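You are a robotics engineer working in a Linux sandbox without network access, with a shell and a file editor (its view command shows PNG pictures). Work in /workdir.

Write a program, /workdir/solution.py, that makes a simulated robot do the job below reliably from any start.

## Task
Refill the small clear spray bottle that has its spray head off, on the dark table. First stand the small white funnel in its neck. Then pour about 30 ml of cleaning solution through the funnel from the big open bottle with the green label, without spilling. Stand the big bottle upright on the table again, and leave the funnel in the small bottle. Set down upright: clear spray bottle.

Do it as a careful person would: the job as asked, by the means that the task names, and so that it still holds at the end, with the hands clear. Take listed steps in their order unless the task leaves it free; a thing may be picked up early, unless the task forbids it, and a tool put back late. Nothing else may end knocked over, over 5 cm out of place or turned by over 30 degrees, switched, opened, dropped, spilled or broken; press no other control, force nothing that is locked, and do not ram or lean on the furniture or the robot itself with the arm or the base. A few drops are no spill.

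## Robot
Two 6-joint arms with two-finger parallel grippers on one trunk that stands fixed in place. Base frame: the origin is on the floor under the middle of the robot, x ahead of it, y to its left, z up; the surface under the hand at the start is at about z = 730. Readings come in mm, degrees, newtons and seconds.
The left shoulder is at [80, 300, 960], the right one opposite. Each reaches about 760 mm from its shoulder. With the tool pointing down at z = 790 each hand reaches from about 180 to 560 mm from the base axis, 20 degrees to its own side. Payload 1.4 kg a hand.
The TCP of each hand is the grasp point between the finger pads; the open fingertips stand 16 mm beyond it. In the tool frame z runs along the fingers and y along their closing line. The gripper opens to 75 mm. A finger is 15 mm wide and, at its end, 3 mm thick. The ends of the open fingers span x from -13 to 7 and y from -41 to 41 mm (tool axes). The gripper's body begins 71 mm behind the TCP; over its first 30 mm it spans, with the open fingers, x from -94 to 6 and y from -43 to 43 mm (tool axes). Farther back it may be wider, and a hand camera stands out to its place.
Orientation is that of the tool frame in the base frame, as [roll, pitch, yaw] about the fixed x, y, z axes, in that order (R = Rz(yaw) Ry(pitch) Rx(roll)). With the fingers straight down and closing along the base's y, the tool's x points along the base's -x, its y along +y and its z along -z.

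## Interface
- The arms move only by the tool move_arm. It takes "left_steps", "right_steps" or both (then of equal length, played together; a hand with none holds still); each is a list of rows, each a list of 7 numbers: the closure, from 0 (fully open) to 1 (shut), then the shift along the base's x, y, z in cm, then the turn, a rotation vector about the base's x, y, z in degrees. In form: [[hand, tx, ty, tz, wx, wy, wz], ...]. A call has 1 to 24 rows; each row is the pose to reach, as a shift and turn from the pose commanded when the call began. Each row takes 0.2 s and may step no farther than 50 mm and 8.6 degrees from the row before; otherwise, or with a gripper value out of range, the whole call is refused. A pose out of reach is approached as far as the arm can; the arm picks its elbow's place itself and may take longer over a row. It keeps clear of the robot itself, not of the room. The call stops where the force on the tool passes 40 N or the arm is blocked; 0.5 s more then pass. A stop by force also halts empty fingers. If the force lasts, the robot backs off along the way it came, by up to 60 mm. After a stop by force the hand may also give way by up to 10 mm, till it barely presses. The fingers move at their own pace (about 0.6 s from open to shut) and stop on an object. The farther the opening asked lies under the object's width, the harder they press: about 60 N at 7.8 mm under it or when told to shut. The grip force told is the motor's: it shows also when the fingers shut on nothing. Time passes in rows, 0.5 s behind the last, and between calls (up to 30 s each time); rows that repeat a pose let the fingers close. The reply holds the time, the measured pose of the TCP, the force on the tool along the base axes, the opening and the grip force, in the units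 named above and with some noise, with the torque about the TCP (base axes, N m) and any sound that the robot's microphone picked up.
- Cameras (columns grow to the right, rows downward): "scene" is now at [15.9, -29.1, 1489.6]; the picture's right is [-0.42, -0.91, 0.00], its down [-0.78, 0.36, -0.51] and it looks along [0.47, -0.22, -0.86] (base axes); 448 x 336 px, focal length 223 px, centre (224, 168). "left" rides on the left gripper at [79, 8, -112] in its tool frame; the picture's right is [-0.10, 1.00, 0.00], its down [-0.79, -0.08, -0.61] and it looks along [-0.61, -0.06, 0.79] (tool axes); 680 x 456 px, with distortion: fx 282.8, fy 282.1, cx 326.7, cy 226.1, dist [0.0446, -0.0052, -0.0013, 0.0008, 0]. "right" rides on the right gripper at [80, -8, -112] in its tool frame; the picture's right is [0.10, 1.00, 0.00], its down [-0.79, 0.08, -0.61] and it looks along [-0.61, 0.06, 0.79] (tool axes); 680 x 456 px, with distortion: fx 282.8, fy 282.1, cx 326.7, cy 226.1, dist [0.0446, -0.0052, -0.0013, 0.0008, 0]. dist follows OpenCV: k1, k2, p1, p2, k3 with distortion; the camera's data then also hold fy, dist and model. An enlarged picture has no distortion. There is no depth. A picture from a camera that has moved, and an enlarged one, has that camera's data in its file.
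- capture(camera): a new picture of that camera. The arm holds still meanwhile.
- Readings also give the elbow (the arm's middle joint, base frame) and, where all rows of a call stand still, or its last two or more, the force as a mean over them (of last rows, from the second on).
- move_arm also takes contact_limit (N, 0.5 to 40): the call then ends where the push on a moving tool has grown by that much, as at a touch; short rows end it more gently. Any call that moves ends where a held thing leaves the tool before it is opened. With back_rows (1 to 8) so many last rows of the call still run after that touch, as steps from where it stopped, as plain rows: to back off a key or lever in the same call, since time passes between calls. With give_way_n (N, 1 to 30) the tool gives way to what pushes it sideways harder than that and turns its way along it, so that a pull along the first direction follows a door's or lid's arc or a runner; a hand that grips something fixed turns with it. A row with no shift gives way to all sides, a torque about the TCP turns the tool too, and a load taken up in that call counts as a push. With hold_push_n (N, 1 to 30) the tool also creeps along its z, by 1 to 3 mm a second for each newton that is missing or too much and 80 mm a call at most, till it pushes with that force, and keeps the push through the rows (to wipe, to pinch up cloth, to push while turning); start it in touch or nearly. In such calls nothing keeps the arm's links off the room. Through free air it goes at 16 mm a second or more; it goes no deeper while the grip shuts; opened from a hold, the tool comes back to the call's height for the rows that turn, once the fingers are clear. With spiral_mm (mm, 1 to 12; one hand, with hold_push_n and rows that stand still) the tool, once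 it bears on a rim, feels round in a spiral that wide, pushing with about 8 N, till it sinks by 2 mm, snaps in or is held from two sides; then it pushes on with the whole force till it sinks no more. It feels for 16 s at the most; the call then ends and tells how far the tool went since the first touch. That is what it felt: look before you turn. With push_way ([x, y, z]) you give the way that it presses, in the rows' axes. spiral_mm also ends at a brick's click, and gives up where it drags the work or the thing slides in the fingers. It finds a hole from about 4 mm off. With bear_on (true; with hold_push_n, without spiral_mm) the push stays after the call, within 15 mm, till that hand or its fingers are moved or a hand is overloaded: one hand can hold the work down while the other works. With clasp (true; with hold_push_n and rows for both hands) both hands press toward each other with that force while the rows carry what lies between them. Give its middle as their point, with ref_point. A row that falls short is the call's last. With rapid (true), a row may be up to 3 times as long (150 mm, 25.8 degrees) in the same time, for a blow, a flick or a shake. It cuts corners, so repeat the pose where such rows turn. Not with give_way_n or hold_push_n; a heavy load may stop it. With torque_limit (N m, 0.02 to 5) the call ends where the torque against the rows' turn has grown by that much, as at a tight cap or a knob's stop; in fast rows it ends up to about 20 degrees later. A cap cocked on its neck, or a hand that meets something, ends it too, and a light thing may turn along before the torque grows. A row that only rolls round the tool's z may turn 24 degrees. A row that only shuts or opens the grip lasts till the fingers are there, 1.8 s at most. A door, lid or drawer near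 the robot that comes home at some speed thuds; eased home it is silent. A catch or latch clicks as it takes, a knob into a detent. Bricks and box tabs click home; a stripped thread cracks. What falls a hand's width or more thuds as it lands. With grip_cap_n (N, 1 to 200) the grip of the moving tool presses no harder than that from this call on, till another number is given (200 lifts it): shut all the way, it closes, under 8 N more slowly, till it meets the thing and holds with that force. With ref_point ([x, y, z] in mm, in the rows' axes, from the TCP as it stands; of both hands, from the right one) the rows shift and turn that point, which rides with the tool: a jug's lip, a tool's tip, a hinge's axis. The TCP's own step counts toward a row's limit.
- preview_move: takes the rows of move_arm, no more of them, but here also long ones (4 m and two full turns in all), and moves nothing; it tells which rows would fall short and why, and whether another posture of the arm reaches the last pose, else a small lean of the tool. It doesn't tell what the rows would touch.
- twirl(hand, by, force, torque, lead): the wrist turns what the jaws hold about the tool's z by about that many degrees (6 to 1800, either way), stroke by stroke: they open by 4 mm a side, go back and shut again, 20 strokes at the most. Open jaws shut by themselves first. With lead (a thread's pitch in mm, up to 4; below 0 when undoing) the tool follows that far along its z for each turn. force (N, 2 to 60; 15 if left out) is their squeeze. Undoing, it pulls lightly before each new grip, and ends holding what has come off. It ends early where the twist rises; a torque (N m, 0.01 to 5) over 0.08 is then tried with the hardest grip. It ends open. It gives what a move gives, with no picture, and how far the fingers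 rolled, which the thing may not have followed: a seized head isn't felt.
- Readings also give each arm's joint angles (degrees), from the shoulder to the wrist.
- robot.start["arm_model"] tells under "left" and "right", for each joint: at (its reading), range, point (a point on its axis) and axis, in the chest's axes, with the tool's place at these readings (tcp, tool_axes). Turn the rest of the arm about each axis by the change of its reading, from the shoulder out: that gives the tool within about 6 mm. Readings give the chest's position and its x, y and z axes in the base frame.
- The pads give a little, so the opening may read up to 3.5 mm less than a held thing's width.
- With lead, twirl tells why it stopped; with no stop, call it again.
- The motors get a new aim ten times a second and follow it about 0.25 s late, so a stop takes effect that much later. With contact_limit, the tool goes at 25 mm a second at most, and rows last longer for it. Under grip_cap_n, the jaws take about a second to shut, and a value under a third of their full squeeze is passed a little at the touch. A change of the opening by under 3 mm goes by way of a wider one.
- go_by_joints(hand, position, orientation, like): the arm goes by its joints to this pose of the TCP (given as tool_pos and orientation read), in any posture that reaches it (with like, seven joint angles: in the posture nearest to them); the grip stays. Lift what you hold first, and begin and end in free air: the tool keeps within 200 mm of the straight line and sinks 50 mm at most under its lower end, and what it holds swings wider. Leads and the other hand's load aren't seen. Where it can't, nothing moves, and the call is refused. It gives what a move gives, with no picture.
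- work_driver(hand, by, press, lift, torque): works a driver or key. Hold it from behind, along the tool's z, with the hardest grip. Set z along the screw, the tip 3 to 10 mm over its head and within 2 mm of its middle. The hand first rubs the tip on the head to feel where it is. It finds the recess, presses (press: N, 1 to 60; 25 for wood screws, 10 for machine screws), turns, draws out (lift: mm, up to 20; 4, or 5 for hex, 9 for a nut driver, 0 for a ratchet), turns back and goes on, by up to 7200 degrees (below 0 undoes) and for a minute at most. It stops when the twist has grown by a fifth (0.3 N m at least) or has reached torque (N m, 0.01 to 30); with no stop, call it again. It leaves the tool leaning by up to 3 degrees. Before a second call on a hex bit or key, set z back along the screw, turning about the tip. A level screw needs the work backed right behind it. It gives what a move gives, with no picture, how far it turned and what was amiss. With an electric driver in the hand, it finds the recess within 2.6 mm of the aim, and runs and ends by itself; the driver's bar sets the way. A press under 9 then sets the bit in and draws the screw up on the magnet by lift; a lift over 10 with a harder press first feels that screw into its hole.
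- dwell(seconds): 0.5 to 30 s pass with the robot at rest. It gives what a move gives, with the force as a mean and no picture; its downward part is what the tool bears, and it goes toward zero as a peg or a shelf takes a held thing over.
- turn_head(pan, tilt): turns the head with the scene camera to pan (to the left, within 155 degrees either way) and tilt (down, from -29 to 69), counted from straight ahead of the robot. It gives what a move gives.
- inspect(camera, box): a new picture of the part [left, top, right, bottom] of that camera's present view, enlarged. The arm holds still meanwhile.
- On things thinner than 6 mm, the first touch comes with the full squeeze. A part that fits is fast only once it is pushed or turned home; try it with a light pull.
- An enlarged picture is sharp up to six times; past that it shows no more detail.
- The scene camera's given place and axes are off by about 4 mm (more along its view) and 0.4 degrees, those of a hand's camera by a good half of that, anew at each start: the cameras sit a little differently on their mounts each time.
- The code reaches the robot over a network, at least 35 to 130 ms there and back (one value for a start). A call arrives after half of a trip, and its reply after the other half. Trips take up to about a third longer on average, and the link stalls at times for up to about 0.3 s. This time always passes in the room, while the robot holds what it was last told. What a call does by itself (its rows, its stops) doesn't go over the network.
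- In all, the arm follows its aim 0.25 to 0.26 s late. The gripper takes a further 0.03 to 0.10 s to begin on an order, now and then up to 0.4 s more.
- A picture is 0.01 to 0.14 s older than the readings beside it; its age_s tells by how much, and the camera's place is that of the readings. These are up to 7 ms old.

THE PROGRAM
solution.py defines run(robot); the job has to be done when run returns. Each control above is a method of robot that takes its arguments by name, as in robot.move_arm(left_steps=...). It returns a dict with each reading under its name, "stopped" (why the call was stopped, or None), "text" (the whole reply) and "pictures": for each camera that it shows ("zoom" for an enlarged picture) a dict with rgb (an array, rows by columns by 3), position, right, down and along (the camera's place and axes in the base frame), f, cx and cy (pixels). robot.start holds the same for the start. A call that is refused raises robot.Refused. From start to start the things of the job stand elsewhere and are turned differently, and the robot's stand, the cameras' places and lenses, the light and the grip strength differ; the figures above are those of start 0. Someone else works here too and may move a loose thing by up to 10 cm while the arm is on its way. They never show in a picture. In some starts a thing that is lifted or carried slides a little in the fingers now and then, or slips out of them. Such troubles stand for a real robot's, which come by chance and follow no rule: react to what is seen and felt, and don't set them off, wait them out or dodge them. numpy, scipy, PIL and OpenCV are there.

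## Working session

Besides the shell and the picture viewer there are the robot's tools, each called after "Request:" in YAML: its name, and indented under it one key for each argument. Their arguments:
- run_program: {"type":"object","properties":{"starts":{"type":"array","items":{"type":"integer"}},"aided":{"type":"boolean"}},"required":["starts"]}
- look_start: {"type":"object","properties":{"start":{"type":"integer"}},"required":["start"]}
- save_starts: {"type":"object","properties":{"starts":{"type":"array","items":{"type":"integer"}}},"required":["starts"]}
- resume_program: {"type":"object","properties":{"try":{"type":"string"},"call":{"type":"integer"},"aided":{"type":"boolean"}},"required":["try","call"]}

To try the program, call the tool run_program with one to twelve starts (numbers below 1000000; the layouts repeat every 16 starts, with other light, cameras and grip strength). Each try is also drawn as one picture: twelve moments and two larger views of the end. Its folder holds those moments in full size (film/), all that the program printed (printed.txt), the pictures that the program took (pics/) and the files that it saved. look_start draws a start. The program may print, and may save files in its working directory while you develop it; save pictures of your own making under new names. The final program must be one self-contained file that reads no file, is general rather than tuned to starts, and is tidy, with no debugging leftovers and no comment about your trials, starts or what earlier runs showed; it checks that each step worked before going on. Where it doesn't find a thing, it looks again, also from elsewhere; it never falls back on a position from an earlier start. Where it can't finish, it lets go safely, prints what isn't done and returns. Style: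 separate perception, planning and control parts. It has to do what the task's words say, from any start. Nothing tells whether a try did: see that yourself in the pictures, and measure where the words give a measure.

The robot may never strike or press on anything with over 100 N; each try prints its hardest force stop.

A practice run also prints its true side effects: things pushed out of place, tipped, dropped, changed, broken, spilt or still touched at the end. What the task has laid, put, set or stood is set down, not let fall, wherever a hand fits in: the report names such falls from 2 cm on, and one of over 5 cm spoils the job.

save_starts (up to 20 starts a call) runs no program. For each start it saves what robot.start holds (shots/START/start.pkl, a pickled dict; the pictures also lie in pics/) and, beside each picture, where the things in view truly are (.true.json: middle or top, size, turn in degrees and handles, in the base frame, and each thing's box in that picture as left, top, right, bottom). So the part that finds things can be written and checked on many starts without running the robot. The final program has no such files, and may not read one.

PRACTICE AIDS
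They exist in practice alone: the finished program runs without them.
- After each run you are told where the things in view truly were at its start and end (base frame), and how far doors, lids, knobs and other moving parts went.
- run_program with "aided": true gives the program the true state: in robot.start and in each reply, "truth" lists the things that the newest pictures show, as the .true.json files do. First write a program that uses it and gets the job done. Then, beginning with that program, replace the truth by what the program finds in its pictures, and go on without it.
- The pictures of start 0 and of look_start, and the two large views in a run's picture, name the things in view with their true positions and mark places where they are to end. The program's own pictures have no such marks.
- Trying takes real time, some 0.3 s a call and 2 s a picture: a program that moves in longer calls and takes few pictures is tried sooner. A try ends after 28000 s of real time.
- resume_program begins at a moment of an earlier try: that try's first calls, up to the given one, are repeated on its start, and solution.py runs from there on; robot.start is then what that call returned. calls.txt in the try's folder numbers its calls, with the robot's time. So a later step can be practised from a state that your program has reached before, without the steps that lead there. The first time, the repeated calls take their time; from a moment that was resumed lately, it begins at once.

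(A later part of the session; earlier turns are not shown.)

```bash
cd /workdir; cat src/c_survey.py; sed -n '/^def room_border/,$p' src/d_kin.py
```

```text
PLACE_SD = np.array([5.0, 5.0, 2.0])  # how far a thing may seem off its spot for each degree of doubt


def closed_hull(points):
    hull = cv2.approxPolyDP(cv2.convexHull(np.asarray(points, np.float32)), 6.0, True)
    hull = cv2.convexHull(hull)[:, 0].astype(float)
    return np.vstack([hull, hull[:1]])


def table_outline(overview):
    """The closed border (x, y) of the dark table top as far as it shows."""
    bright = overview.tones(1.0)[..., 0]
    free = overview.hidden == 0
    dark_level, light_level = np.percentile(bright[free], [12, 92])
    dark = ndimage.binary_opening((bright < 0.62 * dark_level + 0.38 * light_level) & free, iterations=3)
    labels, _ = ndimage.label(dark)
    rows, columns = np.nonzero(labels == 1 + np.argmax(np.bincount(labels[dark], minlength=2)[1:]))
    return closed_hull(overview.on_level(np.c_[columns, rows], TABLE_Z)[:, :2])


def scan_table(view, maps, shape, places, count):
    """The best few places for a thing within 20 mm of some places on the table."""
    steps = np.arange(-20, 20, 2.5)
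    shifts = np.stack(np.meshgrid(steps, steps, [0.0]), -1).reshape(-1, 3)
    found = []
    for place in places:
        points, normals = shape.outline(view, place, 80)
        pixels = np.round(view.project(points + shifts[:, None])).astype(int)
        u, v = np.clip(pixels, 0, np.array(view.size) - 1).transpose(2, 0, 1)
        ways = np.argmax(normals @ EDGE_WAYS.T, 1)
        crosswise = sum(maps[(ways + aside) % len(EDGE_WAYS), v, u] for aside in (-5, 5))  # high in any busy pattern
        scores = np.mean(maps[ways, v, u] - 0.25 * crosswise, 1)
        found.append((scores.max(), Place(place.foot + shifts[np.argmax(scores)], place.axis)))
    best = []
    for _, place in sorted(found, key=lambda pair: -pair[0]):
        rivals = [other for other in best if np.linalg.norm(place.at(shape.height / 2) - other.at(shape.height / 2)) < 45]
        if len(rivals) < 2 and all(np.linalg.norm(place.foot - other.foot) > 15 for other in rivals):
            best.append(place)
        if len(best) == count:
            break
    return best


def spots_near(view, marked, spots, height, reach, least):
    """Those of some spots near which, at a height over the table, more than a few marked pixels lie."""
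    rows, columns = np.nonzero((marked & (view.hidden == 0))[::4, ::4])
    points = view.on_level(4 * np.c_[columns, rows], TABLE_Z + height)[:, :2]
    return [spot for spot in spots if np.sum(np.linalg.norm(points - spot, axis=1) < reach) > least]


def lying(xy, yaw):
    """The place of a funnel that lies on its side, its middle over xy and its mouth toward yaw."""
    axis = turn([0, 0, yaw]) @ turn([0, 69.5, 0]) @ UP
    return Place(np.array([xy[0], xy[1], TABLE_Z + 15.5]) - 30 * axis, axis)


def lying_funnel(view, maps, spots, doubt):
    """The best sighting of a funnel on its side near some spots."""
    bright = view.tones(1.5)[..., 0]
    spots = spots_near(view, bright > np.percentile(bright[view.hidden == 0], 15) + 0.7, spots, 20, 50, 8)
    places = scan_table(view, maps, FUNNEL, [lying(spot, yaw) for spot in spots for yaw in range(0, 360, 20)], 30)
    return max((fit(view, FUNNEL, place, place, doubt * PLACE_SD, 8, 3.0) for place in places),
               key=lambda sighting: sighting.weight, default=None)


def with_one_funnel(view, trials):
    """Drops the trials that go against the better guess: the funnel stands in the spray bottle, or it doesn't."""
    cones = [fit_apart(view, sighting.place)[1] for shape, sighting in trials if shape is READY and sighting.match > 0.45]
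    on_table = max((sighting.match for shape, sighting in trials if shape is FUNNEL), default=0)
    seated = any(cone.good and cone.match > max(on_table, 0.6) for cone in cones)
    return [trial for trial in trials if trial[0] not in ((FUNNEL, SMALL) if seated else (READY,))]


def things_on_table(view, spots, shapes, doubt):
    """(shape, place) of what is near some spots. The best matches are taken first and hide what is behind them."""
    maps = edge_maps(view, 1.0, 3)
    spots = spots_near(view, maps.max(0) > 0.75, spots, 40, 55, 3)
    trials = with_one_funnel(view, [
        (shape, fit(view, shape, place, place, doubt * PLACE_SD, doubt, 2.0)) for shape in shapes
        for place in scan_table(view, maps, shape, map(standing, spots), 6 if shape is CAPPED else 3)])
    if max((sighting.match for shape, sighting in trials if shape is FUNNEL), default=1) < 0.8:
        on_side = lying_funnel(view, maps, spots, doubt)
        trials += [(FUNNEL, on_side)] if on_side else []
    things, robot_hides = [], view.hidden
    for shape, first in sorted(trials, key=lambda trial: -trial[1].weight):
        foot, view.hidden = first.place.foot, robot_hides.copy()
        taken = any(np.linalg.norm(place.foot - foot) < 22 or other is shape is not CAPPED for other, place in things)
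        if taken or first.match < 0.45:
            continue
        hide_nearer(view, things, first.place)
        sighting = judged(view, shape, fit(view, shape, first.place, first.place, doubt * PLACE_SD, doubt, 1.0))
        if sighting.seen > 0.3 and sighting.match > max(0.6, 1.1 - sighting.seen):
            things.append((shape, sighting.place))
    for shape, place in things:
        shape.hide(view, place, 2.0)
    return [(shape, standing(place.foot) if place.upright else lying(place.at(30), yaw_of(place.axis))) for shape, place in things]


def litter(view, table):
    """Spots (x, y) where something light or coloured lies on the table."""
    tones = view.tones(1.5)[::3, ::3]
    plain = ndimage.median_filter(tones[::4, ::4], (13, 13, 1))
    odd = tones - cv2.resize(plain, tones.shape[1::-1])
    rows, columns = np.nonzero(((odd[..., 0] > 0.7) | (np.abs(odd[..., 1]) > 0.3)) & (view.hidden[::3, ::3] == 0))
    spots = view.on_level(3 * np.c_[columns, rows], TABLE_Z + 12)[:, :2]
    cells, counts = np.unique(np.round(spots[depth_inside(table, spots) > 12] / 14), axis=0, return_counts=True)
    return 14 * cells[counts > 3]


@dataclass
class Scene:
    """The table's border, what is on it as (shape, place), and spots of low litter."""
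    table: np.ndarray
    things: list
    litter: np.ndarray

    def place_of(self, shape):
        return next((place for other, place in self.things if other is shape), None)

    def without(self, *shapes):
        return Scene(self.table, [thing for thing in self.things if thing[0] not in shapes], self.litter)

    def including(self, shape, place):
        return Scene(self.table, self.without(shape).things + [(shape, place)], self.litter)

    def missing(self):
        needed = (FUNNEL, SMALL, BIG) if self.place_of(READY) is None else (BIG,)
        return {shape for shape in needed if self.place_of(shape) is None}

    def completed(self, other):
        """With the missing things that another scene has, in the stead of what they were taken for."""
        things, litter = self.things, self.litter
        for shape, place in other.things:
            wanted = shape in self.missing() or (shape is READY and self.missing() - {BIG})
            apart = [np.linalg.norm(known.at(30) - place.at(30)) > kind.radius + 15 for kind, known in things]
            if wanted and all(clear or kind is not BIG for clear, (kind, _) in zip(apart, things)):
                things = [thing for clear, thing in zip(apart, things) if clear] + [(shape, place)]
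                litter = litter[np.linalg.norm(litter - place.at(30)[:2], axis=1) > 60]
        return Scene(self.table, things, litter)


def read_scene(view, table, shapes, doubt=1.0):
    """What a large view shows on the table; doubt is by how many degrees the camera's pose may be off."""
    spots = np.stack(np.meshgrid(np.arange(130, 950, 40.0), np.arange(-900, 901, 40.0)), -1).reshape(-1, 2)
    things = things_on_table(view, spots[depth_inside(table, spots) > -60], (*shapes, CAPPED), doubt)
    return Scene(table, things, litter(view, table))


class Gauge:
    """Reads the level in the spray bottle: the far edge of what has turned yellow since a first view."""

    RADIUS, FLOOR, ML_PER_MM = 16.3, 3.5, 1.02  # of the bottle's inside
    FAINTEST = 0.028  # least change of the green-to-blue tint that counts as liquid

    def __init__(self, view, place, known_ml):
        known = self.FLOOR + known_ml / self.ML_PER_MM if known_ml else 0.0
        away = unit(np.cross(np.cross(place.axis, place.foot - view.frame.p), place.axis))
        spokes = turn(np.arange(-39, 40, 3)[:, None] * place.axis) @ away
        self.heights = np.arange(known - 6, 72, 0.25)
        self.beginnings = np.count_nonzero(self.heights <= 1.3 * known)
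        self.points = place.foot + self.RADIUS * spokes + self.heights[:, None, None] * place.axis
        self.first = self.yellow(view)

    def yellow(self, view):
        logs = np.log(sample(cv2.GaussianBlur(view.rgb, (0, 0), 1), view.project(self.points)) + 8)
        return logs[..., 1] - logs[..., 2]

    def stretch(self, excess):
        """The stretch of heights with the greatest sum that begins about the first view's level, as a slice."""
        sums = np.r_[0, np.cumsum(excess)]
        gains = np.triu(sums - sums[:self.beginnings, None])
        return slice(*np.unravel_index(np.argmax(gains), gains.shape))

    def level(self, view):
        """The level in mm, or 0 where no new liquid shows."""
        change = np.median(self.yellow(view) - self.first, axis=1)
        liquid = change[self.stretch(change - self.FAINTEST)]
        if np.sum(liquid - self.FAINTEST) < 8 * self.FAINTEST:
            return 0.0
        half = max(0.5 * np.median(liquid[-60:]), self.FAINTEST)
        return float(self.heights[self.stretch(change - half).stop - 1])

    def content(self, view):
        """What the bottle holds in ml, or 0 where no new liquid shows."""
        return max(self.ML_PER_MM * (self.level(view) - self.FLOOR), 0.0)
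def room_border(table, robot_balls):
    """Where walls can't be: over the table, a little round it, and where the robot already is."""
    ring = circle(0, UP, 1, 12)[:, :2]
    beam = [(x, y) for x in (BEAM[0][0], BEAM[1][0]) for y in (BEAM[0][1], BEAM[1][1])]
    robot = robot_balls[:, None, :2] + (robot_balls[:, None, 3:] + 40) * ring
    return closed_hull(np.vstack([(table[:, None] + 70 * ring).reshape(-1, 2), beam, robot.reshape(-1, 2)]))


def gap_to_cylinder(side, over):
    return np.hypot(np.maximum(side, 0), np.maximum(over, 0)) + np.minimum(np.maximum(side, over), 0)


def gap_to_things(things, points):
    gap = np.full(points.shape[:-1], 999.0)
    for shape, place in things:
        side = np.linalg.norm(points[..., :2] - place.at(shape.height / 2)[:2], axis=-1) - (0 if place.upright else 13)
        for radius, height in (profile.max(0) for profile, _ in shape.parts):
            gap = np.minimum(gap, gap_to_cylinder(side - radius, points[..., 2] - place.foot[2] - height))
    return gap


def gap_to_balls(balls, points):
    squares = np.sum(points ** 2, -1)[..., None] - 2 * points @ balls[:, :3].T + np.sum(balls[:, :3] ** 2, 1)
    return (np.sqrt(np.maximum(squares, 0)) - balls[:, 3]).min(-1)


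@dataclass
class Space:
    """One arm, the balls that ride on its tool, and all that it has to keep clear of.

    The held thing may meet the table and the thing named as target.
    Shunned poses are those in which something has gone wrong; courses with less than the least gap don't count.
    """
    arm: Arm
    scene: Scene
    room: np.ndarray
    other_arm: np.ndarray
    hand: np.ndarray
    held: np.ndarray = None
    target: Shape = None
    shunned: tuple = ()
    least_gap: float = 6.0

    def gap_to_surroundings(self, scene, points):
        gap = np.linalg.norm(np.maximum(np.maximum(BEAM[0] - points, points - BEAM[1]), 0), axis=-1)
        gap = np.minimum(gap, np.minimum(depth_inside(self.room, points[..., :2]), gap_to_things(scene.things, points)))
        gap = np.minimum(gap, gap_to_balls(np.vstack([MAST, self.other_arm + [0, 0, 0, 16]]), points))
        low = points[..., 2] < TABLE_Z + 110
        if low.any() and len(scene.litter):
            side = cKDTree(scene.litter).query(points[low][:, :2])[0] - 8
            gap[low] = np.minimum(gap[low], gap_to_cylinder(side, points[low][:, 2] - TABLE_Z - LITTER_HEIGHT))
        return gap

    def gap(self, joints):
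        """The least clearance in each posture."""
        held = np.zeros((0, 4)) if self.held is None else self.held
        centres, radii = self.arm.balls(joints, np.vstack([held, self.hand]))
        load, links = centres[:, :len(held)], centres[:, len(held):]
        gaps = np.c_[self.gap_to_surroundings(self.scene.without(self.target), load),
                     np.minimum(self.gap_to_surroundings(self.scene, links), links[..., 2] - TABLE_Z)]
        riders = len(held) + len(self.hand)
        gaps[:, :riders] = np.minimum(gaps[:, :riders], self.arm.gap_to_upper_arm(joints, centres[:, :riders]))
        return (gaps - radii).min(1)

    def rate(self, courses):
        """For each course of poses its least clearance, or less where a joint is near its end; and the postures."""
        if not courses:
            return [], []
        joints, reached = self.arm.solve([pose for course in courses for pose in course])
        room = np.where(reached, self.arm.leeway(joints), 0).reshape(len(courses), -1).min(1)
        room, joints = np.where(room > 0, room, -np.inf), joints.reshape(len(courses), -1, 6)
        for index in np.flatnonzero(room > 0):
            room[index] = min(room[index], self.gap(joints[index]).min())
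            if any(pose.near(other, 60, 20) for other in self.shunned for pose in courses[index]):
                room[index] = min(room[index], np.clip(room[index], 15, ROOMY) - 8)
        return room, joints


def straight(arm, poses, seed=None, step=15.0):
    """Joint angles along straight lines through poses, or None where the arm can't follow them."""
    dense = [poses[0]]
    for first, second in zip(poses, poses[1:]):
        length = max(np.linalg.norm(second.p - first.p), 3 * np.linalg.norm(turn_vector(second.R @ first.R.T)))
        dense += [first.toward(second, part) for part in np.linspace(0, 1, int(length / step) + 2)[1:]]
    joints, reached = arm.solve(dense, seed)
    return joints if reached.all() and np.abs(np.diff(joints, axis=0)).max() < 25 else None


def joint_line(first, second):
    return np.linspace(first, second, int(np.abs(second - first).max() / 2.5) + 2)
```

```bash
cd /workdir; sed -n '/^class Shape/,$p' src/a_head.py; sed -n '/^def locate/,$p' src/b_fit.py; grep -n "^def \|^class " src/a_head.py src/b_fit.py
```

```text
def locate(view, shape, guess, reach, lean=4.0):
    """Finds a thing that lies within reach of a guess and leans from it by about so much at most."""
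    count = int(reach / np.linalg.norm(guess.at(shape.height / 2) - view.frame.p) / 0.035)
    first, *others = search(view, shape, guess, reach, 1 + 0.03 * np.arange(-count, count + 1))
    sightings = []
    for start, loose in ((first, 2.0), (first, 5.0), (guess, 4.0), *((other, 4.0) for other in others)):
        if len(sightings) < 3 or max(sighting.match for sighting in sightings) < 0.75:
            sightings.append(fit(view, shape, start, guess, max(reach / 2, 5), lean, loose))
    return judged(view, shape, max(sightings, key=lambda sighting: sighting.match))


def fit_apart(view, ready):
    """Sightings of the spray bottle and of the funnel, which may lean in its neck, from their common place."""
    hidden, view.hidden = view.hidden, view.hidden.copy()
    funnel = fit(view, READY_FUNNEL, ready, ready, 3, 5, loose=3.0)
    READY_FUNNEL.hide(view, funnel.place)
    bottle = fit(view, READY_BOTTLE, ready, ready, 3, 2, loose=1.5)
    if bottle.match < 0.75:
        bottle = fit(view, FILLED_BOTTLE, ready, ready, 3, 2, loose=1.5)
    view.hidden = hidden
    return bottle, funnel


def label_slide(view, place):
    """How far along its axis the solution bottle's green label shows from where a place has it."""
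    heights = np.arange(LABEL[0] - 30, LABEL[1] + 30, 0.5)
    near = unit(np.cross(np.cross(place.axis, view.frame.p - place.foot), place.axis))
    spokes = turn(np.arange(-66, 67, 2)[:, None] * place.axis) @ near
    pixels = view.project(place.foot + BIG.radius * spokes + heights[:, None, None] * place.axis)
    tint, seen = view.tones(0.8)[..., 1], view.sees(pixels)
    green = seen & (sample(tint, pixels) > np.percentile(tint[::8, ::8], 40) + 0.16)
    columns = green.mean(0) > 0.08
    if columns.sum() < 3:
        return 0.0
    votes = np.minimum(green[:, columns].sum(1), 2) - 0.7 * (seen[:, columns].mean(1) > 0.7)
    slides = np.arange(-30, 30.1, 0.5)
    return slides[np.argmax(np.convolve(votes, np.ones(int(2 * np.ptp(LABEL))), "valid") - 0.04 * np.abs(slides))]


def fit_held(view, shape, guess, shift_sd, tilt_sd, loose):
    """A sighting of a thing in the fingers. There the solution bottle's ends hardly show, but its label does."""
    if shape is not BIG:
        return fit(view, shape, guess, guess, shift_sd, tilt_sd, loose)
    for _ in range(2):
        sighting = fit(view, BIG_SIDES, guess, guess, shift_sd, tilt_sd, loose)
        slide = label_slide(view, sighting.place)
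        guess = Place(sighting.place.at(slide), sighting.place.axis)
        if abs(slide) < 3:
            break
    return replace(sighting, place=guess)


def likeliest_hold(sightings, before, pads):
    """The best of some sightings of a held thing, which turns between the pads sooner than it shifts across them."""
    def score(sighting):
        shift = sighting.place.at((pads - before.foot) @ before.axis) - before.foot
        in_sight = min(sighting.seen / max(sightings[0].seen, 1e-3), 1)
        return sighting.match * in_sight - 0.025 * np.linalg.norm(np.cross(shift, before.axis))

    return max(sightings, key=score)


def judged(view, shape, sighting):
    """A sighting whose match allows for a funnel that leans in the neck, but not for one that is missing."""
    if shape is not READY:
        return sighting
    bottle, funnel = fit_apart(view, sighting.place)
    match = max(sighting.match, (bottle.match + funnel.match) / 2)
    return replace(sighting, match=min(match, funnel.match + 0.2) if funnel.seen > 0.25 else match)


def fit(view, shape, start, prior, shift_sd, tilt_sd, loose=2.5):
    """Moves a thing's outline from start onto the edges of a view, held weakly to a prior place."""
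    place = start
    stiffness = 1 / np.r_[np.broadcast_to(shift_sd, 3), np.radians([tilt_sd] * 3)] ** 2
    scale = view.scale(start.at(shape.height / 2))
    seen = match = 0.0
    for width in np.r_[np.geomspace(max(loose * scale, 1.5), 1.0, 9), 0.8, 0.8]:
        points, normals = shape.outline(view, place)
        pixels = view.project(points)
        keep = view.sees(pixels)
        seen = keep.mean()
        if keep.sum() < 15:
            return Sighting(place, seen, 0.0)
        points, normals, pixels = points[keep], normals[keep], pixels[keep]
        offsets, strength = edges_along(view, pixels, normals, width)
        likely = strength * np.exp(-0.5 * (offsets / width) ** 2)
        chosen = np.argmax(likely, 1)[:, None]
        miss = np.take_along_axis(offsets, chosen, 1)[:, 0]
        weight = np.take_along_axis(likely, chosen, 1)[:, 0]
        match = float(np.mean(np.max(np.minimum(2 * strength, 1) * (np.abs(offsets) < max(1.0, 0.35 * scale)), 1)))
        local = view.frame.into(points)
        pull = np.c_[normals, -np.sum(normals * local[:, :2], 1) / local[:, 2]] * (view.f / local[:, 2:])
        pull = pull @ view.frame.R.T
        middle = place.at(shape.height / 2)
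        jacobian = np.c_[pull, np.cross(points - middle, pull)]
        weight = weight / (1.5 * width) ** 2
        back = np.r_[prior.at(shape.height / 2) - middle, np.cross(place.axis, prior.axis)]
        step = np.linalg.solve((jacobian.T * weight) @ jacobian + np.diag(stiffness),
                               jacobian.T @ (weight * miss) + stiffness * back)
        axis = turn(np.degrees(step[3:])) @ place.axis
        place = Place(middle + step[:3] - axis * shape.height / 2, axis)
    return Sighting(place, float(seen), match)


def edges_along(view, pixels, normals, width):
    """Edges on lines through pixels along normals: their offsets and strengths (0 between edges)."""
    blur = 0.8 if width < 3 else 1.6
    steps = np.arange(-np.ceil(2.5 * width) - 2, np.ceil(2.5 * width) + 3)
    sideways = normals[:, ::-1] * [1, -1]
    lines = pixels[:, None] + steps[:, None] * normals[:, None]
    tones = sum(sample(view.tones(blur), lines + side * sideways[:, None]) for side in (-1.5, 0, 1.5)) / 3
    strength, step = edge_strength(tones, np.gradient(tones, axis=1), blur + 0.4)
    step = step * np.exp(tones[..., 0])
    before, here, after = step[:, :-2], step[:, 1:-1], step[:, 2:]
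    peak = (here >= before) & (here > after) & view.sees(lines[:, 1:-1], 0)
    offsets = steps[1:-1] + np.clip(0.5 * (before - after) / np.minimum(before - 2 * here + after, -1e-9), -0.5, 0.5)
    return offsets, strength[:, 1:-1] * peak
src/a_head.py:20:def unit(v):
src/a_head.py:25:def turn(vector):
src/a_head.py:30:def turn_vector(matrix):
src/a_head.py:34:def turn_between(a, b):
src/a_head.py:39:def angle_between(a, b):
src/a_head.py:43:def heading(yaw):
src/a_head.py:47:def yaw_of(v):
src/a_head.py:51:def across(axis):
src/a_head.py:58:class Pose:
src/a_head.py:84:class Place:
src/a_head.py:103:def standing(xy):
src/a_head.py:107:def tool_axes(yaw, pitch):
src/b_fit.py:7:class View:
src/b_fit.py:65:def joined(tiles, overview):
src/b_fit.py:77:def sample(image, pixels, method=cv2.INTER_LINEAR):
src/b_fit.py:85:def circle(centre, axis, radius, count):
src/b_fit.py:91:def bottle_profile(radius, heel, shoulder, neck_radius, neck_foot):
src/b_fit.py:99:class Shape:
src/b_fit.py:153:def hide_nearer(view, things, place):
src/b_fit.py:160:def depth_inside(border, points):
src/b_fit.py:181:class Fingertips:
src/b_fit.py:202:def edge_strength(tones, slope, blur):
src/b_fit.py:217:def edge_maps(view, shrink, spread):
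src/b_fit.py:226:def search(view, shape, guess, reach, distances=(1.0,)):
src/b_fit.py:248:class Sighting:
src/b_fit.py:268:def locate(view, shape, guess, reach, lean=4.0):
src/b_fit.py:279:def fit_apart(view, ready):
src/b_fit.py:291:def label_slide(view, place):
src/b_fit.py:307:def fit_held(view, shape, guess, shift_sd, tilt_sd, loose):
src/b_fit.py:320:def likeliest_hold(sightings, before, pads):
src/b_fit.py:330:def judged(view, shape, sighting):
src/b_fit.py:339:def fit(view, shape, start, prior, shift_sd, tilt_sd, loose=2.5):
src/b_fit.py:373:def edges_along(view, pixels, normals, width):
```

```bash
cd /workdir; ls; wc -l src/*.py
```

```text
__pycache__
dev
pics
runs
shots
solution.py
src
start0
  109 src/a_head.py
  385 src/b_fit.py
  187 src/c_survey.py
  234 src/d_kin.py
  356 src/e_plan.py
  300 src/f_ctl.py
  438 src/g_job.py
 2009 total
```

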